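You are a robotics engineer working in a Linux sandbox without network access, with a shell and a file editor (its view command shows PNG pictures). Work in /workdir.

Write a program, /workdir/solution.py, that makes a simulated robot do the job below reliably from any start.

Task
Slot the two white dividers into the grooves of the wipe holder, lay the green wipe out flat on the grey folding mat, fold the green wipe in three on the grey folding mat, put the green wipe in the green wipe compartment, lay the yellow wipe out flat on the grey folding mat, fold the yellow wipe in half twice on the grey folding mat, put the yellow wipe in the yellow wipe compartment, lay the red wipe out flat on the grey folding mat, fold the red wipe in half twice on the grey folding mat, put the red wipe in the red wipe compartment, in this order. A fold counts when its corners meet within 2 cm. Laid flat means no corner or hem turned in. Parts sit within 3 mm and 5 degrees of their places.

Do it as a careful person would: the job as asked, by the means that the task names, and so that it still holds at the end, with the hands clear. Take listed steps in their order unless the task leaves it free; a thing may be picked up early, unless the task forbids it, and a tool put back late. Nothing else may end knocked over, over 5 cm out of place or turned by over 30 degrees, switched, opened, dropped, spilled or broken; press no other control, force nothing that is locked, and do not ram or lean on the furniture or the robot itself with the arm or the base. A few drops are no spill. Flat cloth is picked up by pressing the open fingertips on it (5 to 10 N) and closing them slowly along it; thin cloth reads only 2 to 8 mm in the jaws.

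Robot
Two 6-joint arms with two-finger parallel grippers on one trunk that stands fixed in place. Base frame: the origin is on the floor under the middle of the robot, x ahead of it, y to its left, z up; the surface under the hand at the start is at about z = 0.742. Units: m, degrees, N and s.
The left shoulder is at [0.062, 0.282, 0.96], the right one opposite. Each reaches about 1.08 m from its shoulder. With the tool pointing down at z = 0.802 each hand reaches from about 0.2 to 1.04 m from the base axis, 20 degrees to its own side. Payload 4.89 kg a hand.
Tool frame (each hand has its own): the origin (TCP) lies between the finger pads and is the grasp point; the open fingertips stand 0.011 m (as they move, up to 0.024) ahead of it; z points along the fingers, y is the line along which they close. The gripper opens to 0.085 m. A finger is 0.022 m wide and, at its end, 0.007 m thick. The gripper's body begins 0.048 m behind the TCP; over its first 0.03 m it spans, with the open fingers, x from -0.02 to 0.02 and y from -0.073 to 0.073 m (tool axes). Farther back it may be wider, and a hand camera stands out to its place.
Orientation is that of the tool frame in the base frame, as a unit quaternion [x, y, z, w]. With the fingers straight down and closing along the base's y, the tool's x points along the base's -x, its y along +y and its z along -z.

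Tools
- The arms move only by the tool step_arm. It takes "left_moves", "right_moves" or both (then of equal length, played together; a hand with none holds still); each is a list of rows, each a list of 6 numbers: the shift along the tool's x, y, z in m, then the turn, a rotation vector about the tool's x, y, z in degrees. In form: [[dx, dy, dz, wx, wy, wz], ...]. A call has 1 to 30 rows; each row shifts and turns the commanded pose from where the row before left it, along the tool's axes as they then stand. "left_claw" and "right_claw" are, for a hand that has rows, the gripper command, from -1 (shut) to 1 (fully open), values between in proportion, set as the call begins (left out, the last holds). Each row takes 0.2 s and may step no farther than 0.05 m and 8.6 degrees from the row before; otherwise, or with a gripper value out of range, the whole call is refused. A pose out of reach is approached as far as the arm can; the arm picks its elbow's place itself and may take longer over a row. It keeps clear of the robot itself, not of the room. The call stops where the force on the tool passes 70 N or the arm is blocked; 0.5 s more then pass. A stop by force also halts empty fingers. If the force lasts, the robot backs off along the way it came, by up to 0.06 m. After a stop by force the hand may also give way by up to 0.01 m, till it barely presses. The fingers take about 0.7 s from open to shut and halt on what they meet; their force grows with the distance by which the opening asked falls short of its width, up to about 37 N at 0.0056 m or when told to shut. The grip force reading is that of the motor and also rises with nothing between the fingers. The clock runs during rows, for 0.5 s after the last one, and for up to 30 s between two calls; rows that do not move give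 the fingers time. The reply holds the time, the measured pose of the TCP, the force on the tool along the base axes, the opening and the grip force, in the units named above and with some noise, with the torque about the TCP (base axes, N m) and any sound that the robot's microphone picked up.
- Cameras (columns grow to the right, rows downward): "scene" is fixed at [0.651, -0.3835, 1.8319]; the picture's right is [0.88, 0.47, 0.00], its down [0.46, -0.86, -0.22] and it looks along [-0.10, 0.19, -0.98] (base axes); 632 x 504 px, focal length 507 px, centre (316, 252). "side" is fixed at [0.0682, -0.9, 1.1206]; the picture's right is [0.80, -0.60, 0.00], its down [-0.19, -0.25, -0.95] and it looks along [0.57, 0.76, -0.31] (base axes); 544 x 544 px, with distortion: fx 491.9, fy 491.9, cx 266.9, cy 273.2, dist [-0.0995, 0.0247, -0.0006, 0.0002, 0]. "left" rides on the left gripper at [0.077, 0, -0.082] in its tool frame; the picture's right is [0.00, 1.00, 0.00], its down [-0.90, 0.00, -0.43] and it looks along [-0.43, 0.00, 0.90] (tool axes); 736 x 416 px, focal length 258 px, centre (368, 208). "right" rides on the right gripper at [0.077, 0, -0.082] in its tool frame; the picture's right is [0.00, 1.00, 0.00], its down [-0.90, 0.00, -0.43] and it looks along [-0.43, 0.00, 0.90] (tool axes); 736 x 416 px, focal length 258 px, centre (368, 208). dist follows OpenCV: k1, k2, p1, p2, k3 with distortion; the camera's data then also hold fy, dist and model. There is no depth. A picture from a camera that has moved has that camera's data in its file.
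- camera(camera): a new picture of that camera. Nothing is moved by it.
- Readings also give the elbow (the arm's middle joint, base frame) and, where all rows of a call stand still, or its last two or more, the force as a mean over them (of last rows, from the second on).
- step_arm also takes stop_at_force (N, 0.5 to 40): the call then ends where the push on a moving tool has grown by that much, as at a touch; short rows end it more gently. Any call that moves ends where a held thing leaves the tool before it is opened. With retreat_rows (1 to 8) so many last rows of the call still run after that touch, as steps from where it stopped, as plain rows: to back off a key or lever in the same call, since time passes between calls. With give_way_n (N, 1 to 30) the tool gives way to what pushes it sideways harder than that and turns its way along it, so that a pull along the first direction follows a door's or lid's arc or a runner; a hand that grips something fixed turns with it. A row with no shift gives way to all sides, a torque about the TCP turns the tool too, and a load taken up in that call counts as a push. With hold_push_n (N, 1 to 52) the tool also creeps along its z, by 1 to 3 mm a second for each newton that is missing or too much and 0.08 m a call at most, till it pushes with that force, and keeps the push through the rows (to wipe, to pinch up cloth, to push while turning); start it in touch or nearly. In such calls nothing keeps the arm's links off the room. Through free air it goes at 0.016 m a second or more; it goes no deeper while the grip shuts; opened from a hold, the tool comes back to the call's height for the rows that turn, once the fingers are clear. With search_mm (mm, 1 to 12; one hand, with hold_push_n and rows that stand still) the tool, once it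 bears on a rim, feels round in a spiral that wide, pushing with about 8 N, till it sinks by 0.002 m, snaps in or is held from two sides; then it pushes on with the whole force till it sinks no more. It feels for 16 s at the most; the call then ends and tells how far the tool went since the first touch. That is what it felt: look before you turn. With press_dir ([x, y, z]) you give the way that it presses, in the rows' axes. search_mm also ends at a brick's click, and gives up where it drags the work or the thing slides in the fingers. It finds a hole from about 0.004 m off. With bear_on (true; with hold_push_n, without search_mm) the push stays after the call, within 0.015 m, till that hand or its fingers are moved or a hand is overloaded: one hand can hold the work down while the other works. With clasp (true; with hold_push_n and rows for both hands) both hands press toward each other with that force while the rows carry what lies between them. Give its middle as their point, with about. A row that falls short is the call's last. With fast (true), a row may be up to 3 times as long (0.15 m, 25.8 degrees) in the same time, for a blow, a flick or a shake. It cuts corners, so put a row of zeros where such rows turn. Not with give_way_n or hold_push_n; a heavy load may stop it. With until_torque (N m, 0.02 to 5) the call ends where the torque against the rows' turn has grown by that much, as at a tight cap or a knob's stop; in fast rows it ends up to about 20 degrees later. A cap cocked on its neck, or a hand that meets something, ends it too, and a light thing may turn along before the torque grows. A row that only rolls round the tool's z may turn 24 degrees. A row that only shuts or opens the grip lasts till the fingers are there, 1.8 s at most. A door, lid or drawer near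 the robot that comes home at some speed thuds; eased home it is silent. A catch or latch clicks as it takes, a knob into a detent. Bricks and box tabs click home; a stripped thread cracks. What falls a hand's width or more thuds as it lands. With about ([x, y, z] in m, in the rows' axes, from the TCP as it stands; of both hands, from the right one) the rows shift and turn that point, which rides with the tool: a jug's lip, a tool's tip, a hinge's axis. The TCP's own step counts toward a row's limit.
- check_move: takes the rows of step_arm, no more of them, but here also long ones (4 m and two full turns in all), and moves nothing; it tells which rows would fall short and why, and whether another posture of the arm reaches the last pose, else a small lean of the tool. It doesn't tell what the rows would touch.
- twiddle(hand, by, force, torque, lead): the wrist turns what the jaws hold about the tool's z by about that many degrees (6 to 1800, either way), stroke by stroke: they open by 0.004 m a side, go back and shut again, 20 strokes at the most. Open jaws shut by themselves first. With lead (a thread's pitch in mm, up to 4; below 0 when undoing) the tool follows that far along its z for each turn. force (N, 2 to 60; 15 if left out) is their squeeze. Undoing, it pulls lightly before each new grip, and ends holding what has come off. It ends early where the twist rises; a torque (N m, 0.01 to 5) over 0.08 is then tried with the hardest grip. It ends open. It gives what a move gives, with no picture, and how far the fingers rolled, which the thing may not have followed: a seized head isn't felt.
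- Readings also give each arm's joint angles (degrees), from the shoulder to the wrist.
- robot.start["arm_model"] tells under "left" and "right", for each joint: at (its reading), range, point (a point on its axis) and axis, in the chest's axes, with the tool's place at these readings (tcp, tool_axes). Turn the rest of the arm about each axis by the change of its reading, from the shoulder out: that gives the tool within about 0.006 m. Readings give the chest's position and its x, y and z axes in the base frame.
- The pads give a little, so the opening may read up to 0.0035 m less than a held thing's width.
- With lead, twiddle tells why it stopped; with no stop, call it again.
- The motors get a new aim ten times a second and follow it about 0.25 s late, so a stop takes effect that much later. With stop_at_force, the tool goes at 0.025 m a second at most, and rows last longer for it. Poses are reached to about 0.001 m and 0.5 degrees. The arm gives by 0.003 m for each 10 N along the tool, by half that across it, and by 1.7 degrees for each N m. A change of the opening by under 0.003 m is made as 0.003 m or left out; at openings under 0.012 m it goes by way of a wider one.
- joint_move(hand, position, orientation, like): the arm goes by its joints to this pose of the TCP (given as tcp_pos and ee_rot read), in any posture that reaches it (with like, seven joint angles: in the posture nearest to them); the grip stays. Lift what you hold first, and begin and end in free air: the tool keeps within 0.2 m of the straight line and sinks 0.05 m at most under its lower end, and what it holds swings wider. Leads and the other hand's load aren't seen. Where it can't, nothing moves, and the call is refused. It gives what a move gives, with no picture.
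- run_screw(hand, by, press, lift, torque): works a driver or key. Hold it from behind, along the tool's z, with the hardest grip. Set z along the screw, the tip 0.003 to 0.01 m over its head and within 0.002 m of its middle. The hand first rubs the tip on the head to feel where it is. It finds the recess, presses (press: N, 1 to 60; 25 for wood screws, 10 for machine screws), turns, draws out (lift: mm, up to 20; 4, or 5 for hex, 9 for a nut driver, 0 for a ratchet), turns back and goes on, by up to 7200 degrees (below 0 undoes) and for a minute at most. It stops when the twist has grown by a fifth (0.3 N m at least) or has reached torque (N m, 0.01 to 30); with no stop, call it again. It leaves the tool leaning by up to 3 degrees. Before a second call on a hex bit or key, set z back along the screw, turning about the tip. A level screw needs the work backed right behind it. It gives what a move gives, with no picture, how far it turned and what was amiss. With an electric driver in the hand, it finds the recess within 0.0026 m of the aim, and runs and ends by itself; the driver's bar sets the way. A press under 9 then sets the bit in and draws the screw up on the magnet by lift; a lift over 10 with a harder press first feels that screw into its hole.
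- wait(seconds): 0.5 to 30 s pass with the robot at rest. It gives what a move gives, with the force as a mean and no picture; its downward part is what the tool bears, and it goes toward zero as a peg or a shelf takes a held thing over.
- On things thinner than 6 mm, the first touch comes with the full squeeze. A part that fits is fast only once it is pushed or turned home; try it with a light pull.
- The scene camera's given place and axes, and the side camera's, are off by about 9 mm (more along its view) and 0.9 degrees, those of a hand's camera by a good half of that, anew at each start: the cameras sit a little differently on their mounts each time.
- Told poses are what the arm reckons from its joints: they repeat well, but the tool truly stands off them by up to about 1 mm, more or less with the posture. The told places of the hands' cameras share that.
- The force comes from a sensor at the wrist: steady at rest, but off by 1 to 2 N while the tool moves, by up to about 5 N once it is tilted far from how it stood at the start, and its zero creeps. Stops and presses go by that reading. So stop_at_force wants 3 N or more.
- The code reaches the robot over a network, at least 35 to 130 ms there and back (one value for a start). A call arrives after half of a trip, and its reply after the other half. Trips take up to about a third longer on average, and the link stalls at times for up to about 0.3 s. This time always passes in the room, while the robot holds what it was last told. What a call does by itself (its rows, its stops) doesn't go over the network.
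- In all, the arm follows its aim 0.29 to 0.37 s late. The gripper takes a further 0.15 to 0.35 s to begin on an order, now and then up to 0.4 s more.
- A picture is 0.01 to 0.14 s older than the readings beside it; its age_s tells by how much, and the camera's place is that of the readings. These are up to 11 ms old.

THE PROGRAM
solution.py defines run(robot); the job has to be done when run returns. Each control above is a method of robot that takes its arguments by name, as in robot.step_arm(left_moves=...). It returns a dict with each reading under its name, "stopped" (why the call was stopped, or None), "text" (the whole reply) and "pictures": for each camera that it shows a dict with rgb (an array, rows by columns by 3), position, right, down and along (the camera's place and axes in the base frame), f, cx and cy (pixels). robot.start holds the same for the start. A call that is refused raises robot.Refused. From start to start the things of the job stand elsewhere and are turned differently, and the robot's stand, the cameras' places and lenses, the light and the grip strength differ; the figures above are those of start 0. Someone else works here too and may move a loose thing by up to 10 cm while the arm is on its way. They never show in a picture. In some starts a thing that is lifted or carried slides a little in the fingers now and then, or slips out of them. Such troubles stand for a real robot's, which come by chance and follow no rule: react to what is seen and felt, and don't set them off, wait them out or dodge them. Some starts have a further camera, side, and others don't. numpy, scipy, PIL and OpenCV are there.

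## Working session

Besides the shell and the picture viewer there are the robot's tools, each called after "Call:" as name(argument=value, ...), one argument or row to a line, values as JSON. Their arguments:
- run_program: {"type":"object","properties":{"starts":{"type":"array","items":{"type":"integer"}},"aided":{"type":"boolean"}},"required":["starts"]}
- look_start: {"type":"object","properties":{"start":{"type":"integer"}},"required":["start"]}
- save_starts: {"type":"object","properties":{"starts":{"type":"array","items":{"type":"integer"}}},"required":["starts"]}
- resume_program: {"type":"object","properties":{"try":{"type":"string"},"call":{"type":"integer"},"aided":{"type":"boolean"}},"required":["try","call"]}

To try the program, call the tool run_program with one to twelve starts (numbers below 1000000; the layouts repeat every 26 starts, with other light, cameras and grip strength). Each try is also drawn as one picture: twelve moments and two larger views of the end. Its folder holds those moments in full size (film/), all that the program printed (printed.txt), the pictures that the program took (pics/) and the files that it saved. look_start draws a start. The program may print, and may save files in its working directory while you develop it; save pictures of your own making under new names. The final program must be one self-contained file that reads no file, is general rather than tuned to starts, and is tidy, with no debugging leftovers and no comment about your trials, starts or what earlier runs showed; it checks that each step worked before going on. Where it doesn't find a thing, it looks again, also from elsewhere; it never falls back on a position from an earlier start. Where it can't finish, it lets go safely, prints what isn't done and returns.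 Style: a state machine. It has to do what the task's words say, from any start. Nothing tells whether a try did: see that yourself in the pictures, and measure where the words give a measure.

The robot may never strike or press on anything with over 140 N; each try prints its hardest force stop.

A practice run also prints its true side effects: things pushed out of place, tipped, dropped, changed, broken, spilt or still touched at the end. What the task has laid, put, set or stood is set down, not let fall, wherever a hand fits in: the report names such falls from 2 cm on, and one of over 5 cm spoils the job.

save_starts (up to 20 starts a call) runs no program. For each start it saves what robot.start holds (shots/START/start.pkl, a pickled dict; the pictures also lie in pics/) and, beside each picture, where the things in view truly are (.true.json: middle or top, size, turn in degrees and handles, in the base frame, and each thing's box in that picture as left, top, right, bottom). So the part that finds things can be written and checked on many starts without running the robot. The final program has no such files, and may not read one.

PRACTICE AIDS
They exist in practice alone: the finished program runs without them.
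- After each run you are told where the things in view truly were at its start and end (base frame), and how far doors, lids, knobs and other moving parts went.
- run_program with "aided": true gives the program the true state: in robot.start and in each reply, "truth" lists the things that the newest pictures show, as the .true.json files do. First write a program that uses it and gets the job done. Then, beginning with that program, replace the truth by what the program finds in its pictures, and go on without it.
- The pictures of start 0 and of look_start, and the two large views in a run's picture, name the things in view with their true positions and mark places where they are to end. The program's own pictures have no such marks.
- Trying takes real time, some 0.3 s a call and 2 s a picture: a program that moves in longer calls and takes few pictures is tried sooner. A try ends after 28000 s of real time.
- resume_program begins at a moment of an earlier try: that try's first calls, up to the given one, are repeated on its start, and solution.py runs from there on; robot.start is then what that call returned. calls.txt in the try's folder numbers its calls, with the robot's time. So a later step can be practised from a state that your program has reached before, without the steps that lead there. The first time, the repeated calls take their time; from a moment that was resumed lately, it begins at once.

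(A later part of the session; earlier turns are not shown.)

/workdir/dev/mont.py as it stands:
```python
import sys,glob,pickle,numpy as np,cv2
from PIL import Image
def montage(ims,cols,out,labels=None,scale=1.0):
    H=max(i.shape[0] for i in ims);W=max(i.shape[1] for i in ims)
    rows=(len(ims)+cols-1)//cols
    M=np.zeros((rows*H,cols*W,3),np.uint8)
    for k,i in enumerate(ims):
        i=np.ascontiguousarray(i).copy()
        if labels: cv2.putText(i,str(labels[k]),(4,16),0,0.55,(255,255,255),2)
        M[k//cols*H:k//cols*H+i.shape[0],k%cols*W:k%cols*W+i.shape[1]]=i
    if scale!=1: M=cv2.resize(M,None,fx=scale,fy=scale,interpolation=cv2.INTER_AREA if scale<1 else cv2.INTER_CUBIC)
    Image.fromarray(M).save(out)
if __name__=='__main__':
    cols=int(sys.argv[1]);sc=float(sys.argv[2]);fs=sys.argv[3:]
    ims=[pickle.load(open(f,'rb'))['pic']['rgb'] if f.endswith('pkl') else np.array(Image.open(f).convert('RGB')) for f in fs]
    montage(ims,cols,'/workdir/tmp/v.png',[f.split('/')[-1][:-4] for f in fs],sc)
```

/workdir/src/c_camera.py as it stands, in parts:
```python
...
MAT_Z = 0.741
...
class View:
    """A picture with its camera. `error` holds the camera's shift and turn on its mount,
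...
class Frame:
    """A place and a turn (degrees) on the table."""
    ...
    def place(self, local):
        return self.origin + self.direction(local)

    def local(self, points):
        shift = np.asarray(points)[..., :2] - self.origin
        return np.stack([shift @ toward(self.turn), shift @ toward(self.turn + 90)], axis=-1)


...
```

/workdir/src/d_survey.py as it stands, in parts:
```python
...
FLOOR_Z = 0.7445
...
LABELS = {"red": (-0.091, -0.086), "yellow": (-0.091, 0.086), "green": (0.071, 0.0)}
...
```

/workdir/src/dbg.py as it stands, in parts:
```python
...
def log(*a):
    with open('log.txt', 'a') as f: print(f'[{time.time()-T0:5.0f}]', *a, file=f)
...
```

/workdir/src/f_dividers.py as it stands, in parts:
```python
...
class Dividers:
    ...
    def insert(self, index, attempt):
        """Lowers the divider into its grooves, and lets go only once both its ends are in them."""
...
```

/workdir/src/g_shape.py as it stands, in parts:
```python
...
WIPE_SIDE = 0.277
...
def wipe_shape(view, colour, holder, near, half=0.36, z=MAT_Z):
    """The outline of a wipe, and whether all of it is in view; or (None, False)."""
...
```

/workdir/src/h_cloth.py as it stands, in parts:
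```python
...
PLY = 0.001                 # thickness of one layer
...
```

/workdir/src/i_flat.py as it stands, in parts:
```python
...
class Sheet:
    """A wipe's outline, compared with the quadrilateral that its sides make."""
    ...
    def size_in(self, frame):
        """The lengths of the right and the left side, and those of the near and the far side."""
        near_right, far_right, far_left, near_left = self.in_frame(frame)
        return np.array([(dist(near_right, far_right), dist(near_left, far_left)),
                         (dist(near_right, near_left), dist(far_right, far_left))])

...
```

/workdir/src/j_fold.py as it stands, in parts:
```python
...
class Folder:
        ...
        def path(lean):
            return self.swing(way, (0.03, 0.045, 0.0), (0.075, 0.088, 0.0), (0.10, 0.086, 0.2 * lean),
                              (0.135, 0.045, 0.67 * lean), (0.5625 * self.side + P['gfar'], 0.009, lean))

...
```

```bash
cd /workdir; cat src/h_cloth.py src/i_flat.py
```

```text
# ---------------------------------------------------------------- handling cloth

PLY = 0.001                 # thickness of one layer
BITE = 0.034                # how much cloth a pinch gathers at a hem
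PINCH_OPENING = 0.039
HELD = 0.0005               # the jaws read more than this with cloth between them
JAMMED = 0.0055             # and more than this where the gathered cloth stands crosswise between them


def tip_shortfall(opening):
    """How far the fingertips stand back from their shut position at this opening."""
    return 0.0567 - np.sqrt(0.057 ** 2 - (opening / 2 - 0.006) ** 2)


def spreading_lean(apart):
    """Hands that work close together lean away from each other."""
    return float(np.interp(apart, (0.10, 0.23), (30.0, 0.0)))


@dataclass(frozen=True)
class Grip:
    """A pinch across an edge of a wipe. The inner finger stays where it is set down on the cloth;
    the outer one runs along the ground and gathers all layers against it."""
    edge: np.ndarray
    inward: np.ndarray
    yaw: float
    layers: int = 1
    lean: float = 0.0       # about the closing line, the fingers pointing along the yaw
    ground: float = MAT_Z
    bite: float = BITE
    tug: float = 0.0        # so far the inner finger first draws the top layer inward, which curls a fold up
    hover = 0.003

    @property
    def opening(self):
        return self.bite + 0.005 + self.tug

    @property
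    def push(self):
        return (7.0, 7.0, 10.0, P['push3'], P['push3'])[self.layers]

    @property
    def stages(self):
        if self.layers < 3:
            return 0.026, 0.013, 0.0
        return tuple(np.linspace(self.opening, 0.014, round(self.bite / 0.01) + 1)[0 if self.tug else 1:])

    def pose(self, opening):
        """The hand tilts as it shuts, so that the outer finger stays down."""
        gap = max(opening, 0.006)
        if self.layers < 2:
            slope = (self.layers + 1) * PLY / (self.opening + FINGER)
        else:
            slope = (self.layers + 1) / 2 * PLY / (gap + FINGER)
        height = self.ground + slope * (gap / 2 + FINGER) + 0.011 * abs(np.sin(np.radians(self.lean)))
        lean = np.degrees(np.arcsin(slope)) * self.inward + self.lean * toward(self.yaw)
        pose = Pose.with_tip(at(self.edge + (self.bite - gap / 2) * self.inward, height), self.yaw, lean)
        return pose.shifted(tip_shortfall(opening) * pose.axes[:, 2])


@dataclass(frozen=True)
class Ridge:
    """A pinch on the line of a fold, which runs along the yaw. Both fingers draw the cloth in and raise it."""
    middle: np.ndarray
    yaw: float
    lean: float = 0.0       # as for a Grip
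    push: float = 7.0
    opening, hover, stages = 0.045, 0.004, (0.0343, 0.0237, 0.013)

    def pose(self, opening):
        height = MAT_Z + 0.011 * abs(np.sin(np.radians(self.lean)))
        pose = Pose.with_tip(at(self.middle, height), self.yaw, self.lean * toward(self.yaw))
        return pose.shifted(tip_shortfall(opening) * pose.axes[:, 2])


class Cloth:
    """What the hands do with a wipe."""

    def __init__(self, cell):
        self.cell, self.arms = cell, cell.arms

    def fitted(self, hand, grip):
        """The grip, leaned as far as the arm's reach asks for; None if it is out of reach."""
        out = np.sign((grip.edge - self.arms.shoulder[hand][:2]) @ toward(grip.yaw))
        for extra in range(0, 31, 3):
            leaned = replace(grip, lean=grip.lean + out * extra)
            pose = leaned.pose(grip.opening)
            if min(self.arms.spare_reach(hand, p) for p in (pose, pose.raised(0.045))) > 0.01:
                return leaned
            if out * grip.lean < 0:
                break
        return None

    def holds(self, hands):
        return all(self.arms.opening(h) > HELD for h in hands)

    def approach(self, poses, opening, colour, shape):
        """Brings the hands down to their poses, after a last look whether the wipe still lies as `shape` has it."""
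        self.cell.travel(self.cell.make_room({h: pose.raised(0.042) for h, pose in poses.items()}), opening=opening)
        if has_moved(self.cell.look(next(iter(poses))), colour, shape):
            raise StepFailed("the wipe has been moved")
        if self.arms.move(poses, step=0.022):
            raise StepFailed("a hand met something above the wipe")

    def pinch(self, grips, colour, shape):
        opening = max(grip.opening for grip in grips.values())
        self.approach({h: grip.pose(opening).raised(grip.hover) for h, grip in grips.items()}, opening, colour, shape)
        self.gather(grips)

    def gather(self, grips):
        """Presses the open fingertips on the cloth and closes them slowly along it."""
        arms, kind = self.arms, max(grips.values(), key=lambda grip: grip.push)
        poses = {h: grip.pose(kind.opening) for h, grip in grips.items()}
        arms.grip(grips, None, rest=2, hold_push_n=kind.push)
        for opening in kind.stages:
            if kind.stages[-1]: dbg_stage(self, grips)  #DBG
            lift = {h: arms.aim[h].pos[2] - poses[h].pos[2] for h in grips}
            poses = {h: grip.pose(opening).shifted(at(grip.tug * grip.inward, 0.0) if getattr(grip, 'tug', 0) else 0.0) for h, grip in grips.items()}
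            arms.move({h: poses[h].raised(lift[h]) for h in grips}, opening=opening, hold_push_n=kind.push)
        if kind.stages[-1]:
            dbg_stage(self, grips)  #DBG
            arms.move({h: arms.aim[h].raised(0.0003 * kind.push) for h in grips})
            arms.grip(grips, 0.0)
        else:
            self.settle(grips)
        log('PINCH', [(h[0], getattr(g, 'layers', 'R'), round(g.lean), arms.opening(h)) for h, g in grips.items()])  #DBG
        if not self.holds(grips):
            raise StepFailed("the pinch did not catch the wipe")

    def settle(self, hands):
        """Shuts the jaws firmly; where the gathered cloth jams them, they ease and shut again."""
        arms = self.arms
        if max(arms.opening(h) for h in hands) > 0.003:
            arms.grip(hands, 0.0)
        jammed = [h for h in hands if arms.opening(h) > JAMMED]
        if jammed:
            arms.grip(jammed, max(arms.opening(h) for h in jammed) + 0.006)
            arms.grip(jammed, 0.0)

    def carry(self, paths, **options):
        """Leads the holding hands through their poses."""
        arms = self.arms
        stopped = arms.move({h: [arms.within_reach(h, p) for p in path] for h, path in paths.items()}, **options)
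        if not self.holds(paths):
            raise StepFailed("the wipe slipped from the fingers")
        short = max(dist(arms.measured(h).tip, path[-1].tip) for h, path in paths.items())
        if (stopped or short > 0.02) and "stop_at_force" not in options:
            raise StepFailed("a hand was held up on its way")

    def smooth_off(self, ways, layers):
        """Lets go, and strokes the gathered edge flat with the hind finger."""
        arms, opening = self.arms, 0.05
        arms.grip(ways, opening)
        paths = {}
        for h, way in ways.items():
            here = arms.aim[h]
            level = here.raised(MAT_Z + (layers + 3.5) * PLY - tip_shortfall(opening) - here.tip[2])
            reach = opening / 2 + BITE + 0.006
            paths[h] = [level, level.shifted(at(reach * way, 0.0)), level.shifted(at(reach * way, 0.05))]
        arms.move({h: [arms.within_reach(h, p, level=True) for p in path] for h, path in paths.items()}, step=0.014)

    def draw_out(self, hand):
        """Hangs the wipe from one hand and lays it out aslant across the mat."""
        mat, here = self.cell.mat, self.arms.aim[hand]
        start, end = mat.place((-0.15, -0.10)), mat.place((0.11, 0.15))
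        way = unit(end - start)
        yaw = heading(way) - 90
        self.carry({hand: [Pose.with_tip(at(here.tip, MAT_Z + 0.32), here.yaw),
                           Pose.with_tip(at(start, MAT_Z + 0.39), yaw)]}, ease=4)
        self.carry({hand: [Pose.with_tip(at(start, MAT_Z + 0.33), yaw),
                           Pose.with_tip(at(end, MAT_Z + 0.010), yaw)]}, step=0.04, ease=4)
        self.smooth_off({hand: way}, 4)

    def spread(self):
        """Hangs the wipe taut between both hands and draws it over the table's edge onto the mat."""
        mat, arms = self.cell.mat, self.arms

        def poses(width, lean, *places):
            middle = 0.012 + max(0.0, width / 2 - 0.13)
            yaws = {h: mat.turn - 90 * SIDE[h] for h in HANDS}
            return {h: [Pose.with_tip(at(mat.place((x, middle + SIDE[h] * width / 2)), MAT_Z + z), yaws[h],
                                      lean * toward(yaws[h])) for x, z in places] for h in HANDS}

        width = dist(arms.aim["left"].tip, arms.aim["right"].tip)
        lean = spreading_lean(width)
        paths = poses(width, lean, (-0.12, 0.30), (-0.215, 0.30))
        self.carry({h: [arms.aim[h].raised(0.10)] + paths[h] for h in HANDS}, ease=3)
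        self.carry(poses(0.37, lean, (-0.215, 0.30)), step=0.01, stop_at_force=3)
        width = dist(arms.aim["left"].tip, arms.aim["right"].tip) - 0.006
        log('width', round(width, 3))  #DBG
        self.carry(poses(width, spreading_lean(width), (-0.215, 0.20), (-0.08, 0.12), (0.105, 0.006)), step=0.035, ease=4)
        self.smooth_off({h: toward(mat.turn) for h in HANDS}, 1)

    def stroke(self, hand, start, end):
        """Strokes just above the cloth with the shut fingers, which lays down what stands up."""
        yaw = wrap(heading(end - start) + 90, 180)
        first, last = (Pose.with_tip(at(p, MAT_Z + 3.5 * PLY), yaw) for p in (start, end))
        path = [self.arms.within_reach(hand, p) for p in (first.raised(0.04), first, last, last.raised(0.04))]
        self.cell.travel(self.cell.make_room({hand: path[0]}), opening=0.0)
        self.arms.move({hand: path[1:]}, step=0.016)

    def let_go(self):
        """Frees the hands after a mishap. A wipe that hangs from a hand is laid on the mat first."""
        arms, self.cell.keeper = self.arms, None
        holding = [h for h in HANDS if HELD < arms.opening(h) < 0.02 and arms.aim[h].tip[2] > MAT_Z + 0.03]
        for hand in HANDS:
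            if hand not in holding[:1] and arms.opening(hand) < 0.03:
                arms.grip([hand], PINCH_OPENING)
        if holding:
            hand, other = holding[0], OTHER[holding[0]]
            arms.move({other: arms.within_reach(other, arms.aim[other].shifted((0.0, 0.06 * SIDE[other], 0.06)))})
            self.cell.travel({other: self.cell.parked(other)})
            self.draw_out(hand)

# ---------------------------------------------------------------- laying a wipe out flat

KEEP_OUT_MIDDLE, KEEP_OUT_HALF = (0.035, 0.0), (0.215, 0.176)       # the holder with the dividers' rack
MOST_MISSING = 0.0135       # a corner of the outline that is blunter than this is turned in


class Sheet:
    """A wipe's outline, compared with the quadrilateral that its sides make."""

    def __init__(self, shape):
        self.shape, self.corners = shape, shape.frame_corners()
        following = np.roll(self.corners, -1, axis=0)
        self.sides = np.linalg.norm(following - self.corners, axis=1)
        self.middle = self.corners.mean(axis=0)
        self.missing = np.array([-shape.depth(c) for c in self.corners])
        self.dents = np.array([max(-shape.depth(a + t * (b - a)) for t in np.linspace(0.15, 0.85, 15))
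                               for a, b in zip(self.corners, following)])
        diagonals = np.linalg.norm(self.corners[:2] - self.corners[2:], axis=1)
        self.skew = abs(diagonals[0] - diagonals[1])

    def is_open(self):
        return self.sides.min() > 0.85 * WIPE_SIDE and np.ptp(self.sides) < 0.025 and self.dents.max() < 0.015

    def is_flat(self):
        return (self.is_open() and np.ptp(self.sides) < 0.014 and self.skew < 0.02
                and self.dents.max() < 0.007 and self.missing.max() < MOST_MISSING)

    def is_square_to(self, frame):
        return abs(wrap(heading(self.corners[1] - self.corners[0]) - frame.turn, 90)) < 12

    def size_in(self, frame):
        """The lengths of the right and the left side, and those of the near and the far side."""
        near_right, far_right, far_left, near_left = self.in_frame(frame)
        return np.array([(dist(near_right, far_right), dist(near_left, far_left)),
                         (dist(near_right, near_left), dist(far_right, far_left))])

    def in_frame(self, frame):
        """The corners in the order near right, far right, far left, near left."""
        first = np.argmin(frame.local(self.corners).sum(axis=1))
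        return np.roll(self.corners, -first, axis=0)


def squareness(corner):
    """From 0 to 1: how much a corner of the outline looks like one of the wipe's own."""
    angle = np.exp(-0.5 * ((corner.angle - 90) / 9) ** 2)
    sharp = np.exp(-0.5 * (max(0.0, corner.blunt - 0.004) / 0.005) ** 2)
    return float(angle * sharp * np.interp(min(corner.lengths), (0.0, 0.05), (0.3, 1.0)))


@dataclass(frozen=True)
class Hold:
    """A place on the outline where a hand may pinch; `along` is the way of the edge there."""
    point: np.ndarray
    inward: np.ndarray
    along: np.ndarray


def edge_hold(shape, index):
    return Hold(shape.points[index], shape.inward(index), perp(shape.inward(index)))


def corner_hold(corner, side, distance=None):
    along = corner.edges[side]
    return Hold(corner.point + (P['hold'] if distance is None else distance) * along, perp(along) * (1, -1)[side], along)


def pair_grips(left, right, mat):
    """Grips for the two hands, and their worth: best abreast, and so that spreading turns the wipe over."""
    across = left.point - right.point
    line, lean = wrap(heading(across) - mat.turn - 90), spreading_lean(np.linalg.norm(across))
    turned_over = sum(np.sign(cross(hold.inward, across)) for hold in (left, right))
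    grips = {}
    for h, hold in (("left", left), ("right", right)):
        facing = mat.turn + line - 90 * SIDE[h]
        grips[h] = Grip(hold.point, hold.inward, facing + wrap(heading(hold.along) - facing, 180), lean=lean)
    return np.interp(abs(line), (55, 95, 112, 115), (1.0, 0.6, 0.5, 0.0)) * (0.8 + 0.1 * turned_over), grips


def spreading_choices(shape):
    """Pairs of holds by which the wipe may be spread, each with a score."""
    corners = [c for c in shape.corners() if squareness(c) > 0.15]
    for k, a in enumerate(corners):
        for b in corners[:k]:
            way, apart = unit(b.point - a.point), dist(a.point, b.point)
            if apart < WIPE_SIDE + 0.025:
                sides = [int(np.argmax([edge @ w for edge in c.edges])) for c, w in ((a, way), (b, -way))]
                facing = min(a.edges[sides[0]] @ way, -b.edges[sides[1]] @ way)
                score = squareness(a) * squareness(b) * np.interp(facing, (-0.3, 0.9), (0.4, 1.0))
                if apart > WIPE_SIDE - 0.012 and min(a.lengths[sides[0]], b.lengths[sides[1]]) > 0.7 * apart:
                    score *= 2.5        # a whole hem
                yield score * (1.0 if sides[0] != sides[1] else 0.7), corner_hold(a, sides[0]), corner_hold(b, sides[1])
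        for side, length in enumerate(a.lengths):
            length = min(length, WIPE_SIDE)
            yield (0.45 * squareness(a) * length / WIPE_SIDE, corner_hold(a, side),
                   corner_hold(a, side, length - 0.025))
        for index in range(0, len(shape.points), 15):
            hold = edge_hold(shape, index)
            way, apart = unit(hold.point - a.point), dist(hold.point, a.point)
            side = int(np.argmax([edge @ way for edge in a.edges]))
            if apart < WIPE_SIDE and abs(hold.along @ way) > 0.5 and shape.depth(hold.point + BITE * hold.inward) > 0.008:
                yield 0.1 * squareness(a) * apart / WIPE_SIDE, corner_hold(a, side), hold


def hanging_choices(shape):
    """Holds by which one hand may take up the wipe: score, hold and the layers to reckon with."""
    for corner in shape.corners():
        if corner.angle > 60 and corner.blunt < 0.012:
            for side, length in enumerate(corner.lengths):
                yield (0.4 + squareness(corner)) * np.interp(length, (0.0, 0.1), (0.7, 1.0)), corner_hold(corner, side, 0.03), 2
    for index in range(0, len(shape.points), 20):
        hold = edge_hold(shape, index)
        outlying = dist(hold.point, shape.middle) / WIPE_SIDE
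        if shape.depth(hold.point + BITE * hold.inward) > 0.008:
            yield 0.4 * outlying, hold, 2
        for depth in (0.04, 0.07):
            middle = hold.point + depth * hold.inward
            if shape.depth(middle) > 0.025:
                for way in (hold.inward, hold.along):
                    yield 0.1 * outlying / (1 + 20 * depth), Hold(middle - BITE / 2 * way, way, perp(way)), 0


class Flattener:
    """Lays a crumpled wipe out on the mat, by hanging it from one hand or spreading it between two."""

    def __init__(self, cell, cloth, colour):
        self.cell, self.cloth, self.colour = cell, cloth, colour
        self.chance = np.random.default_rng(0)
        self.missed = []        # where pinches failed since the wipe was last lifted
        self.areas = []         # of the outlines from which it was spread

    def is_stuck(self, shape):
        """Spreading does not open a wipe whose layers come up together."""
        return len(self.areas) >= 3 and max(*self.areas[-2:], shape.area) < 1.1 * self.areas[-3]

    def placed(self, hand, grip):
        """The grip, set on the ground under it; None where the hand does not fit or reach."""
        holder, middle = self.cell.holder, grip.edge + 0.4 * BITE * grip.inward
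        across = Frame(middle, heading(grip.inward))
        hand_corners = holder.local(across.place(rectangle((0.0, 0.0), (0.052, 0.024))))
        if self.cell.mat.local(across.place(rectangle((0.0, 0.0), (0.027, 0.011))))[:, 0].min() < -MAT_HALF[0] - 0.018:
            return None
        if (np.abs(hand_corners - KEEP_OUT_MIDDLE) - KEEP_OUT_HALF).max(axis=1).min() > 0.0:
            return self.cloth.fitted(hand, grip)
        for colour, half in COMPARTMENT_HALF.items():
            if np.all(np.abs(hand_corners - LABELS[colour]) < half):
                return self.cloth.fitted(hand, replace(grip, ground=FLOOR_Z))
        return None

    def best(self, choices):
        """The best choice of grips that the hands can make; chance keeps it from going round in circles."""
        def worth(choice):
            score, grips = choice
            misses = sum(dist(grip.edge, place) < 0.025 for grip in grips.values() for place in self.missed)
            return score * self.chance.uniform(0.85, 1.15) * 0.4 ** misses

        for score, grips in sorted(choices, key=worth, reverse=True):
            grips = {h: self.placed(h, grip) for h, grip in grips.items()}
            if all(grips.values()) and not self.cell.arms.would_meet({h: g.pose(g.opening) for h, g in grips.items()}):
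                log('CHOICE', round(score, 2), [(h[0], self.cell.mat.local(g.edge).round(3), round(g.yaw), g.layers) for h, g in grips.items()])  #DBG
                return grips
        return None

    def take(self, grips, shape):
        self.missed += [grip.edge for grip in grips.values()]
        self.cloth.pinch(grips, self.colour, shape)
        self.missed = []

    def spreading_grips(self, shape):
        mat, choices = self.cell.mat, []
        for score, first, second in spreading_choices(shape):
            for worth, grips in (pair_grips(first, second, mat), pair_grips(second, first, mat)):
                if worth > 0 and dist(first.point, second.point) > 0.11:
                    choices.append((score * worth, grips))
        return self.best(choices)

    def spread(self, shape, grips):
        self.take(grips, shape)
        self.areas.append(shape.area)
        self.cloth.spread()

    def draw_out(self, shape):
        choices, top_layer_only = [], self.is_stuck(shape)
        for score, hold, layers in hanging_choices(shape):
            for hand in HANDS:
                azimuth = heading(hold.point - self.cell.arms.shoulder[hand][:2])
                grip = Grip(hold.point, hold.inward, azimuth + wrap(heading(hold.along) - azimuth, 180), layers)
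                weight = 1.0 if SIDE[hand] * (self.cell.mat.local(hold.point)[1] + 0.1) > 0 else 0.3
                choices.append((score * weight * (0.01 if top_layer_only and layers else 1.0), {hand: grip}))
        grips = self.best(choices)
        if grips is None:
            raise StepFailed("no hand can get at the wipe")
        self.take(grips, shape)
        self.areas = []
        self.cloth.draw_out(*grips)

    def stroke_corners(self, sheet):
        for corner, missing in zip(sheet.corners, sheet.missing):
            if missing > 0.010:
                way = unit(corner - sheet.middle)
                hand = "left" if self.cell.mat.local(corner)[1] > 0 else "right"
                self.cloth.stroke(hand, corner - (2 * missing + 0.035) * way, corner + 0.008 * way)
```

```bash
cd /workdir; cat dev/load.py dev/pick.py dev/sq.py dev/one.py dev/plan.py; ls runs | tail -30; ls runs/124_start5 2>/dev/null | head -50
```

```text
import sys,pickle,glob,json,os
sys.path.insert(0,'/workdir/dev')
from mont import montage
for f in ['a_head','dbg']+[os.path.basename(p)[:-3] for p in sorted(glob.glob('/workdir/src/[b-z]_*.py'))]:
    exec(compile(open(f'/workdir/src/{f}.py').read(),f,'exec'))
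def log(*a): print(*a)
def start_truth(i):
    T={}
    for c in ('scene','left','right'):
        for t in json.load(open(f'/workdir/shots/{i}/pics/000_{c}.true.json'))['things']: T.setdefault(t['name'],t)
    return T
"""top views of the looks that precede TRUE lines matching a pattern: python3 dev/pick.py RUN 'look2 g' half cols scale starts..."""
import sys,re,glob
sys.path.insert(0,'/workdir/dev')
from load import *
run,pat,half,cols,scale=sys.argv[1],sys.argv[2],float(sys.argv[3]),int(sys.argv[4]),float(sys.argv[5])
ims=[]; nmax=int(os.environ.get('N',99))
for k in sys.argv[6:]:
    n=0
    for l in open(f'runs/{run}_start{k}/log.txt'):
        m=re.search(r' look (\d+) (\w+)',l)
        if m: f=f'runs/{run}_start{k}/look{int(m.group(1)):03d}_{m.group(2)}.pkl'
        m=re.search(r'TRUE ('+pat+')',l)
        if m and n<nmax:
            n+=1
            d=pickle.load(open(f,'rb')); p=d['pic']; p['rgb']=p['rgb'].astype(np.float32)*d['gains'].astype(np.float32); v=View(d['name'],p,d['error'])
            c={'g':'green','y':'yellow','r':'red'}[re.search(r'TRUE \S+ (.)',l).group(1)]; t=d['truth'][c+' wipe']
            top=TopView(v,np.array(t['centre'][:2]),half,cell=0.001/scale)
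            im=np.clip(top.rgb*float(os.environ.get('G',1.3)),0,255).astype(np.uint8)[...,::-1].copy()
            if not os.environ.get('NOMARK'):
                for q in t['own_corners']:
                    u=top.to_pixels(v.on_plane(v.project(np.array(q)),MAT_Z)); cv2.circle(im,(int(u[0]),int(u[1])),2,(255,0,255),-1)
            im=np.ascontiguousarray(np.rot90(im.transpose(1,0,2),2))
            cv2.putText(im,f'{k} {m.group(1)} #{f[-13:-9].strip("k_")}',(3,12),0,0.4,(255,255,255),1); ims.append(im)
while len(ims)%cols: ims.append(np.zeros_like(ims[0]))
cv2.imwrite('tmp/v.png',np.vstack([np.hstack(ims[i:i+cols]) for i in range(0,len(ims),cols)]))
"""compact fold report: python3 dev/sq.py RUN starts...  (corner offsets relative to their mean)"""
import sys,re,numpy as np
run=sys.argv[1]
def corners(l): return np.array([[float(v) for v in p.split(',')] for p in re.findall(r'-?\d+,-?\d+,-?\d+',l)])
def spread(c):
    d=c[:,None]-c[None]; return '%d/%d'%(np.linalg.norm(d[...,:2],axis=-1).max(),np.linalg.norm(d,axis=-1).max())
import os
V=os.environ.get('V')
for k in sys.argv[2:]:
    out=[]; order=None
    for l in open(f'runs/{run}_start{k}/log.txt'):
        m=re.search(r'TRUE (look1|placed|look2|laid|STOWED) ([yr])',l)
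        if m:
            c=corners(l); tag=m.group(1)
            if tag=='look1':
                order=np.argsort(c[:,0]); order=np.r_[sorted(order[2:],key=lambda i:c[i,2]),sorted(order[:2],key=lambda i:c[i,2])]
                out.append('\n  %s z%d,%d'%(m.group(2),c[order[2],2],c[order[3],2]))
            elif order is not None and (V or tag in('look2','STOWED')):
                c=c[order]; r=c-[*c[:2,:2].mean(0),0]
                out.append(f'{tag[:2]} {spread(c)} ['+' '.join('%d,%d,%d'%tuple(p) for p in r)+']')
        m=re.search(r'PINCH face (\S+)',l)
        if m: out.append('f%.1f'%(1000*float(m.group(1))))
        m=re.search(r"PINCH \[\('r', 4, -?\d+, (\S+)\)",l)
        if m: out.append('n%.1f'%(1000*float(m.group(1))))
        m=re.search(r'OVER (\d+)',l)
        if m: out.append('o'+m.group(1))
        m=re.search(r'FAILED (.*)',l)
        if m and 'pinch did not' not in l: out.append('FAIL:'+m.group(1)[:30])
    print(k,' '.join(out).replace('\n  ','',1))

class OneJob(Job):
    def next_thing(self):
        self.slots = []
        P['colour'] = self.colours[0] if self.colours else None
        return Job.next_thing(self)
    def inspect_wipe(self):
        if self.visits[State.CHECK_FOLD] >= P.get('tries', 1): return State.DONE
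        return Job.inspect_wipe(self)
    def stow(self):
        return Job.stow(self) if P.get('stow') else State.DONE
def run(robot):
    k = start_number()
    P['redo'] = False; LIMITS[State.INSPECT_WIPE] = (8, State.INSPECT_WIPE); LIMITS[State.STOW] = (1, State.CHECK_FOLD); LIMITS[State.FOLD] = (3, State.INSPECT_WIPE)
    job = OneJob(robot)
    job.colours, extra = PLAN[k]
    P.update(extra)
    job.run()
run = guarded(run)
PLAN = {k: (['yellow'], dict(stow=False)) for k in (3, 12, 13, 4, 6, 20, 7, 11, 10)}
PLAN.update({k: (['red'], dict(stow=False)) for k in (5, 23, 49)})
120_start41
120_start49
120_start5
120_start9
121_start15
122_start15
123_start10
123_start11
123_start12
123_start13
123_start16
123_start17
123_start2
123_start20
123_start3
123_start4
123_start6
123_start7
124_start10
124_start11
124_start12
124_start13
124_start20
124_start23
124_start3
124_start4
124_start49
124_start5
124_start6
124_start7
calls.txt
film
film.png
log.txt
look001_scene.pkl
look002_left.pkl
look003_right.pkl
look004_left.pkl
look005_right.pkl
look006_left.pkl
look007_right.pkl
look008_left.pkl
look009_left.pkl
look010_left.pkl
look011_left.pkl
look012_left.pkl
look013_left.pkl
look014_left.pkl
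look015_left.pkl
look016_left.pkl
look017_left.pkl
look018_left.pkl
look019_right.pkl
look020_right.pkl
look021_right.pkl
pics
printed.txt
solution.py
```

```bash
cd /workdir; python3 dev/sq.py 124 3 4 5 6 7 10 11 12 13 20 23 49; echo; python3 dev/sq.py 123 2 3 4 6 7 10 11 12 13 16 17 20; N=1 python3 dev/pick.py 124 'look2 [yr]' 0.095 4 1.6 4 5 6 7 10 11 12 13 20 23 49
```

```text
3 y z-2,-1 o8 FAIL:the wipe does not overhang the
4 y z-10,-8 o23 f2.3 lo 9/17 [0,0,1 0,0,7 3,7,16 3,9,15]
5 r z5,7 o14 f2.3 lo 9/11 [-1,-4,1 1,4,5 -3,-5,11 6,-3,6]
6 y z-13,-13 o21 f2.5 lo 17/22 [0,-1,3 0,1,4 -3,1,15 -15,7,17]
7 y z-17,-12 o25 f2.7 lo 5/13 [1,1,1 -1,-1,9 -2,-3,14 -1,1,13]
10 y z-15,-12 o20 f2.3 lo 10/11 [1,0,6 -1,0,11 6,7,14 1,8,14]
11 y z-11,8 o25 f2.9 lo 10/13 [0,1,6 0,-1,9 -8,1,17 2,3,10]
12 y z-11,1 o24 f1.9 
  y z-9,-7 o24 f2.4 lo 5/12 [-1,0,1 1,0,7 0,3,13 2,4,9]
13 y z-9,4 o19 f2.4 lo 9/17 [-1,0,1 1,0,8 -1,7,17 2,8,10]
20 y z-16,-3 o24 f2.3 lo 12/21 [1,0,1 -1,0,8 -11,-2,19 -7,-1,10]
23 r z0,6 o20 f2.5 lo 9/16 [-1,-1,1 1,1,2 -7,-3,16 0,0,9]
49 r z11,11 o18 f2.4 lo 12/17 [0,0,1 0,0,3 11,-1,14 0,-1,14]

2 y z-7,-5 o20 f2.3 lo 32/32 [-4,-15,1 4,15,1 11,-8,13 -5,-14,9] n8.5 ST 36/37 [8,11,4 -8,-11,4 -24,-7,13 -4,8,14]
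3 y z-11,2 o20 f2.5 lo 20/21 [-8,6,1 8,-6,7 7,-1,13 6,0,11] n7.3 ST 22/22 [3,-10,4 -3,10,9 -14,-2,13 -15,-4,11]
4 y z-23,-12 o22 f2.3 lo 3/12 [-1,0,1 1,0,12 -2,0,13 -2,2,11] n6.4 ST 7/12 [-1,0,4 1,0,12 -4,-5,15 -2,-3,14]
6 y z-18,-5 o24 f2.5 lo 8/22 [1,0,1 -1,0,11 -7,-1,22 -5,-1,9] n6.7 ST 3/20 [0,1,4 0,-1,10 3,0,24 1,2,11]
7 y z-8,-6 o26 f2.7 lo 8/13 [1,-2,1 -1,2,4 -6,-1,13 2,2,10] n8.2 ST 6/12 [0,2,4 0,-2,6 0,-2,15 -4,-2,12]
10 y z-17,-10 o22 f2.3 lo 8/15 [-3,0,1 3,0,7 -4,-2,13 0,5,15] n6.4 ST 9/12 [0,-3,4 0,3,9 1,0,15 -3,-6,16]
11 y z-6,-6 o28 f2.4 lo 9/18 [1,1,1 -1,-1,12 2,2,14 -6,1,18] n7.2 ST 5/16 [-1,-1,4 1,1,13 -3,-1,15 0,-4,20]
12 y z-14,8 o19 f2.4 lo 20/28 [-8,5,1 8,-5,9 5,-3,24 -1,7,7] n6.7 ST 22/27 [3,-10,4 -3,10,7 -5,5,24 0,-3,9]
13 y z-11,0 o21 f2.7 lo 21/25 [-9,3,1 9,-3,1 10,-5,14 5,13,8] n9.6 ST 41/41 [5,-8,4 -5,8,9 -20,3,11 -33,-22,4]
16 y z-6,-4 o23 f2.3 lo 8/8 [-2,-1,1 2,1,5 -3,-4,6 1,3,7] n7.6 ST 11/12 [-2,-2,4 2,2,8 2,8,9 -3,0,9]
17 FAIL:the wipe slipped from the fing FAIL:the wipe slipped from the fing FAIL:the wipe slipped from the fing
20 y z-20,5 o21 f1.7 
  y z-17,5 o21 f2.6 lo 14/21 [-2,0,1 2,0,7 -2,1,22 -8,9,6] n8.3 ST 15/19 [-2,-4,4 2,4,7 0,1,20 7,-11,7]
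```

View /workdir/tmp/v.png

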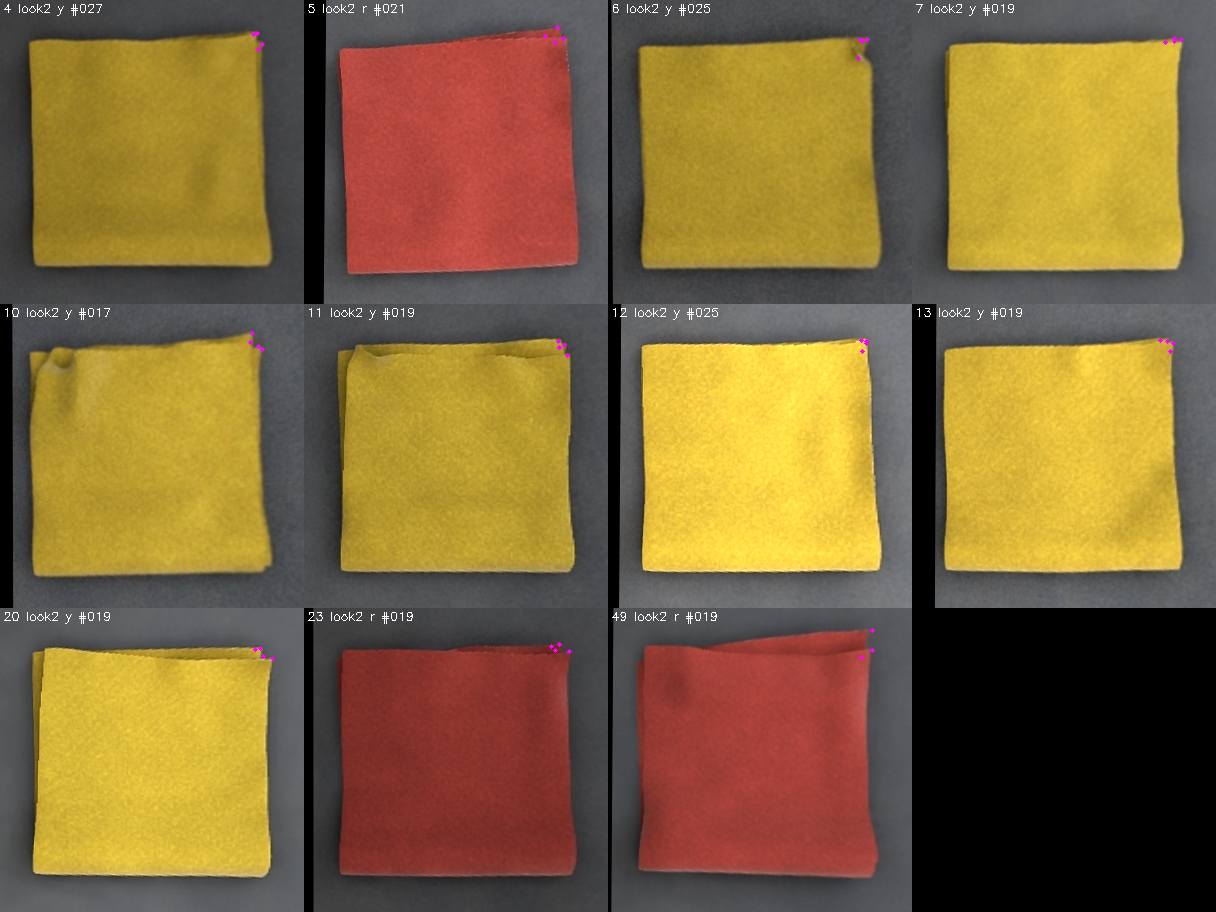

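```bash
cd /workdir; cat > dev/ds.py <<'E'
"""collect looks with truth: tmp/ds.pkl = list of dict(run,start,tag,colour,file,corners)"""
import sys,re,glob,pickle,os,numpy as np
out=[]
for d in sorted(glob.glob('runs/*_start*')):
    run,k=d.split('/')[1].split('_start')
    if int(run)<int(sys.argv[1]) or not os.path.exists(d+'/log.txt'): continue
    f=None
    for l in open(d+'/log.txt'):
        m=re.search(r' look (\d+) (\w+)',l)
        if m: f=f'{d}/look{int(m.group(1)):03d}_{m.group(2)}.pkl'
        m=re.search(r'TRUE (look1|look2|STOWED) (.)',l)
        if m and f and os.path.exists(f):
            c=np.array([[float(v) for v in p.split(',')] for p in re.findall(r'-?\d+,-?\d+,-?\d+',l)])
            out.append(dict(run=int(run),start=int(k),tag=m.group(1),colour={'g':'green','y':'yellow','r':'red'}[m.group(2)],file=f,c=c))
pickle.dump(out,open('tmp/ds.pkl','wb'))
from collections import Counter
print(sorted(Counter((o['run'],o['tag'],o['colour'][0]) for o in out).items()))
E
python3 dev/ds.py 85
```

```text
[((85, 'look1', 'r'), 1), ((85, 'look2', 'r'), 1), ((86, 'look1', 'r'), 1), ((87, 'STOWED', 'r'), 5), ((87, 'look1', 'r'), 5), ((87, 'look1', 'y'), 1), ((87, 'look2', 'r'), 5), ((88, 'STOWED', 'r'), 4), ((88, 'look1', 'r'), 6), ((88, 'look1', 'y'), 3), ((88, 'look2', 'r'), 6), ((89, 'look1', 'r'), 1), ((89, 'look2', 'r'), 1), ((90, 'look1', 'r'), 1), ((90, 'look2', 'r'), 1), ((91, 'look1', 'r'), 1), ((91, 'look2', 'r'), 1), ((92, 'STOWED', 'g'), 2), ((92, 'STOWED', 'r'), 9), ((92, 'STOWED', 'y'), 1), ((92, 'look1', 'g'), 2), ((92, 'look1', 'r'), 9), ((92, 'look1', 'y'), 1), ((92, 'look2', 'r'), 9), ((92, 'look2', 'y'), 1), ((93, 'STOWED', 'r'), 8), ((93, 'STOWED', 'y'), 1), ((93, 'look1', 'r'), 10), ((93, 'look1', 'y'), 1), ((93, 'look2', 'r'), 8), ((93, 'look2',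 'y'), 1), ((94, 'STOWED', 'r'), 6), ((94, 'STOWED', 'y'), 1), ((94, 'look1', 'r'), 7), ((94, 'look1', 'y'), 2), ((94, 'look2', 'r'), 7), ((94, 'look2', 'y'), 2), ((95, 'look1', 'r'), 11), ((95, 'look2', 'r'), 9), ((96, 'look1', 'r'), 13), ((96, 'look2', 'r'), 11), ((98, 'look1', 'r'), 12), ((98, 'look2', 'r'), 12), ((99, 'look1', 'r'), 1), ((99, 'look2', 'r'), 3), ((101, 'look1', 'r'), 1), ((101, 'look2', 'r'), 3), ((102, 'STOWED', 'r'), 1), ((102, 'look2', 'r'), 2), ((103, 'STOWED', 'r'), 1), ((103, 'look2', 'r'), 2), ((104, 'look1', 'r'), 1), ((104, 'look2', 'r'), 4), ((105, 'look1', 'r'), 1), ((105, 'look2', 'r'), 33), ((106, 'look1', 'r'), 1), ((107, 'look1', 'r'), 1), ((108, 'look2', 'r'), 2), ((109, 'STOWED', 'r'), 1), ((109, 'look1', 'r'), 1), ((109, 'look2', 'r'), 1), ((110, 'STOWED', 'r'), 1), ((110, 'look1', 'r'), 2), ((110, 'look2', 'r'), 1), ((111, 'look1', 'r'), 1), ((112, 'STOWED', 'r'), 1), ((112, 'look1', 'r'), 1), ((112, 'look2', 'r'), 1), ((113, 'STOWED', 'r'), 1), ((113, 'look2', 'r'), 1), ((114, 'STOWED', 'r'), 1), ((114, 'look2', 'r'), 1), ((115, 'STOWED', 'r'), 1), ((115, 'look2', 'r'), 1), ((116, 'STOWED', 'r'), 1), ((116, 'look2', 'r'), 1), ((117, 'STOWED', 'r'), 1), ((117, 'look2', 'r'), 1), ((118, 'STOWED', 'r'), 9), ((118, 'look1', 'r'), 10), ((118, 'look2', 'r'), 9), ((119, 'STOWED', 'r'), 1), ((119, 'look1', 'r'), 1), ((119, 'look2', 'r'), 1), ((120, 'STOWED', 'r'), 11), ((120, 'look1', 'r'), 15), ((120, 'look2', 'r'), 11), ((121, 'STOWED', 'r'), 1), ((121, 'look2', 'r'), 1), ((122, 'STOWED', 'r'), 1), ((122, 'look2', 'r'), 1), ((123, 'STOWED', 'y'), 11), ((123, 'look1', 'y'), 12), ((123, 'look2', 'y'), 11), ((124, 'look1', 'r'), 3), ((124, 'look1', 'y'), 10), ((124, 'look2', 'r'), 3), ((124, 'look2', 'y'), 8)]
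```

```bash
cd /workdir; cat > dev/vf.py <<'E'
import sys
sys.path.insert(0,'/workdir/dev')
from load import *
def log(*a): pass
DS=pickle.load(open('tmp/ds.pkl','rb'))
def spreads(c):
    d=c[:,None]-c[None]; return np.linalg.norm(d[...,:2],axis=-1).max(),np.linalg.norm(d,axis=-1).max()
def get(o):
    d=pickle.load(open(o['file'],'rb')); p=d['pic']; p['rgb']=p['rgb'].astype(np.float32)*d['gains'].astype(np.float32)
    v=View(d['name'],p,d['error']); mat=Frame(*d['mat']); holder=Frame(*d['holder'])
    if o['tag']=='STOWED':
        fr=Frame(holder.place(LABELS[o['colour']]),holder.turn+180); z=FLOOR_Z+0.005
        shape,whole=wipe_shape(v,o['colour'],holder,fr.origin,0.25,z)
    else:
        fr=mat; z=MAT_Z+2*int(o['tag'][-1])*PLY
        shape,whole=wipe_shape(v,o['colour'],holder,mat.origin,z=z)
    return v,shape,whole,fr,z,d
if __name__=='__main__':
    rows=[]
    for o in DS:
        if o['tag']!=sys.argv[1] or o['colour']=='green' or o['run']<int(sys.argv[2]) or o['run'] in (99,101,102,103,104,105,108): continue
        v,shape,whole,fr,z,d=get(o)
        if shape is None: continue
        s=Sheet(shape); e=1000*(s.size_in(fr)-WIPE_SIDE/2); first=np.argmin(fr.local(s.corners).sum(axis=1))
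        rows.append((*spreads(o['c']),o['run'],o['start'],e.round().astype(int).ravel().tolist(),(1000*np.roll(s.missing,-first)).round().astype(int).tolist(),(1000*np.roll(s.dents,-first)).round().astype(int).tolist(),round(1000*s.skew)))
    for r in sorted(rows): print('%2.0f/%2.0f %d:%d'%r[:4],*r[4:])
E
python3 dev/vf.py look2 118; echo; python3 dev/vf.py STOWED 118
```

```text
 3/14 120:40 [-1, 2, 6, 2] [2, 1, 3, 3] [1, 1, 1, 0] 7
 4/12 123:4 [3, -1, 11, 0] [4, 0, 2, 3] [2, 1, 0, 1] 7
 5/14 124:7 [1, 2, 5, 4] [3, -1, 4, 3] [1, 0, 1, 0] 3
 6/13 124:12 [3, 2, 7, 0] [3, 1, 2, 2] [1, 1, 1, 0] 6
 6/20 118:35 [4, 3, 9, 6] [2, -2, 5, 2] [2, 1, 1, 0] 3
 7/11 119:22 [5, 3, 5, 2] [2, 1, 2, 2] [1, 1, 1, 0] 7
 7/22 120:14 [5, 3, 7, 0] [2, 1, 3, 3] [1, 1, 1, 0] 2
 8/ 8 123:16 [2, -1, 7, 4] [4, 3, 4, 1] [1, 1, 1, 0] 7
 8/15 123:10 [7, 1, 5, 5] [4, 3, 2, 3] [1, 1, 1, 1] 1
 8/23 123:6 [0, 0, 9, 6] [4, 2, 3, 1] [2, 0, 1, 0] 5
 9/11 120:49 [5, 3, 7, 2] [2, -1, 2, 3] [1, 1, 0, 0] 5
 9/14 123:7 [3, -3, 4, 4] [3, 4, 1, 2] [1, 1, 1, 0] 0
 9/19 123:11 [1, -1, 4, 5] [3, 4, 1, 3] [1, 1, 0, 0] 0
 9/17 124:23 [4, 0, 6, 1] [3, 3, 3, 2] [1, 2, 1, 1] 2
 9/18 118:27 [6, 2, 7, 1] [2, 0, 3, 3] [1, 0, 1, 0] 4
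 9/18 124:13 [3, 0, 7, 2] [3, 0, 3, 3] [1, 1, 1, 1] 4
10/12 124:5 [9, -1, 4, 3] [4, 5, 1, 3] [1, 1, 0, 1] 5
10/17 124:4 [4, -1, 6, 4] [2, 2, 1, 2] [1, 1, 1, 0] 3
10/14 124:11 [4, 0, 2, 5] [1, 5, 4, 1] [1, 1, 0, 0] 0
11/12 124:10 [6, 1, 6, 2] [2, 3, 3, 3] [1, 1, 1, 0] 2
11/17 120:15 [8, -1, 5, 1] [3, 0, 0, 1] [1, 1, 1, 0] 5
11/17 121:15 [8, -1, 5, 1] [3, 1, 1, 1] [1, 1, 1, 0] 5
11/17 122:15 [8, -1, 5, 1] [3, 0, 0, 1] [1, 1, 1, 0] 5
12/14 120:24 [5, 3, 4, 3] [2, 2, 3, 1] [1, 1, 1, 1] 5
12/17 124:49 [15, -5, 3, 4] [2, 3, 5, 1] [1, 1, 1, 0] 2
12/22 124:20 [2, 0, 6, 6] [3, 4, 2, 1] [1, 1, 0, 0] 1
14/21 123:20 [4, -1, 6, 4] [3, 1, 4, 1] [1, 1, 1, 0] 4
16/21 118:40 [5, 4, 6, 2] [2, -2, 4, 1] [1, 1, 1, 0] 6
16/17 120:9 [6, 3, 7, 2] [2, 4, 1, 2] [1, 2, 1, 0] 3
16/19 120:35 [9, 1, 7, 3] [1, 2, 2, 1] [1, 1, 1, 0] 0
16/20 120:41 [13, -7, 9, 0] [3, 4, 0, 2] [1, 0, 2, 1] 0
17/21 120:27 [7, 3, 6, 2] [2, 5, 3, 2] [1, 1, 1, 1] 0
17/19 120:1 [11, -2, 6, 0] [9, 1, 1, -1] [1, 1, 1, 1] 15
17/22 124:6 [4, -3, 7, 4] [3, 4, 2, 1] [1, 1, 1, 0] 3
20/28 123:12 [2, 1, 7, 2] [3, -1, 3, 2] [1, 1, 1, 0] 5
21/22 123:3 [3, 2, 8, 0] [3, 0, 1, 3] [1, 1, 1, 1] 6
21/26 118:41 [6, 0, 5, 3] [1, 2, 3, 1] [1, 1, 1, 1] 3
22/25 123:13 [14, -1, 3, 5] [1, 10, 2, 2] [1, 0, 0, 1] 8
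25/25 118:49 [9, 1, 6, 4] [1, 4, 2, 1] [1, 1, 1, 0] 1
26/38 118:8 [-1, 16, 7, 4] [1, 1, 12, 6] [2, 1, 1, 0] 9
27/34 120:23 [16, -6, 2, 4] [1, 9, 1, 0] [2, 1, 1, 0] 4
32/32 123:2 [12, -2, -1, 16] [4, 6, 9, 1] [1, 2, 1, 1] 4
108/108 118:5 [4, -1, 11, -8] [3, 0, 2, 3] [3, 0, 2, 1] 12
161/162 118:24 [6, -1, 3, -2] [3, 5, 4, 2] [1, 1, 1, 1] 6
166/166 118:23 [9, 1, 4, -1] [2, 3, 1, 3] [1, 1, 0, 1] 1

 3/20 123:6 [-6, -5, 5, 4] [1, 3, 2, -1] [1, 1, 1, 2] 4
 5/16 123:11 [-5, -6, 1, 0] [2, 2, 2, -1] [1, 1, 1, 2] 5
 6/15 118:27 [-4, -6, 2, -1] [1, 2, 3, 1] [1, 1, 1, 2] 3
 6/12 123:7 [-7, -12, 1, 3] [1, 2, 1, 0] [1, 0, 1, 4] 5
 8/12 123:4 [-6, -1, 4, -1] [1, 2, 2, 2] [1, 1, 1, 2] 0
 9/13 123:10 [-3, -8, 2, 4] [1, 5, 2, 1] [1, 0, 0, 3] 1
10/16 120:40 [-5, -11, -7, 5] [-1, 3, 7, -2] [1, 1, 1, 3] 14
12/13 123:16 [-7, -5, 2, 8] [1, 3, 6, -2] [1, 2, 1, 2] 4
12/12 122:15 [-5, -3, 0, -2] [0, 3, 1, 1] [1, 1, 1, 1] 6
14/16 120:35 [4, -7, 1, 6] [2, 5, 2, 0] [1, 1, 0, 3] 4
14/15 120:49 [-8, -5, 2, 4] [-1, 2, 3, 2] [0, 1, 0, 2] 1
15/16 119:22 [-6, -11, -5, 12] [-3, 7, 7, -2] [2, 1, 2, 3] 3
16/23 120:27 [-1, -9, -2, 5] [-1, 11, 1, -1] [2, 1, 1, 2] 7
16/19 123:20 [-6, -4, 2, 3] [0, 3, 3, 0] [2, 1, 0, 2] 0
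17/24 120:14 [-7, -8, -3, 1] [0, 7, 2, 3] [1, 1, 1, 1] 4
17/19 118:49 [-7, -19, 4, 2] [6, 7, 3, 3] [2, 1, 1, 3] 6
18/18 120:9 [0, -8, -3, 6] [1, 9, 2, -4] [1, 1, 1, 2] 4
18/27 118:41 [-1, -9, -3, 2] [1, 4, 5, 3] [1, 1, 2, 3] 2
20/21 120:41 [2, 0, -3, 1] [6, 3, 3, 3] [0, 0, 1, 1] 9
20/21 120:24 [5, -15, 0, 1] [3, 6, 2, 1] [1, 1, 1, 2] 4
22/23 123:3 [-5, -5, 3, 8] [2, 9, 1, -1] [1, 0, 1, 2] 3
22/25 118:35 [1, 2, -1, 21] [2, 13, 9, 2] [1, 1, 1, 1] 13
22/27 123:12 [-8, -4, 3, 0] [1, 2, 2, 0] [1, 1, 1, 2] 0
23/26 120:15 [2, -10, -3, 1] [0, 4, 2, 1] [1, 0, 1, 3] 6
25/27 120:1 [2, 2, -4, 12] [2, 18, 5, 7] [3, 0, 1, 2] 14
31/33 118:40 [9, -5, -5, 14] [4, 16, 3, -1] [7, 1, 0, 1] 4
33/36 121:15 [-4, -16, 6, 6] [7, 7, 4, 2] [4, 1, 0, 1] 19
34/39 120:23 [7, -5, -2, 1] [1, 2, 1, 0] [1, 0, 0, 1] 14
37/38 123:2 [9, -5, 8, 7] [6, 20, 1, 4] [4, 2, 1, 3] 19
41/41 123:13 [16, -2, 3, 9] [2, 17, 5, 3] [1, 5, 1, 2] 4
45/45 118:8 [2, 3, -2, 13] [4, 11, 6, 14] [1, 5, 2, 3] 8
126/126 118:5 [0, -3, -3, -4] [1, 3, 0, 3] [1, 0, 3, 1] 8
156/157 118:24 [-1, -9, -10, 13] [0, 17, 11, 0] [3, 1, 4, 1] 7
167/168 118:23 [-5, -13, 0, 0] [5, 2, 2, 0] [0, 1, 0, 3] 5
```

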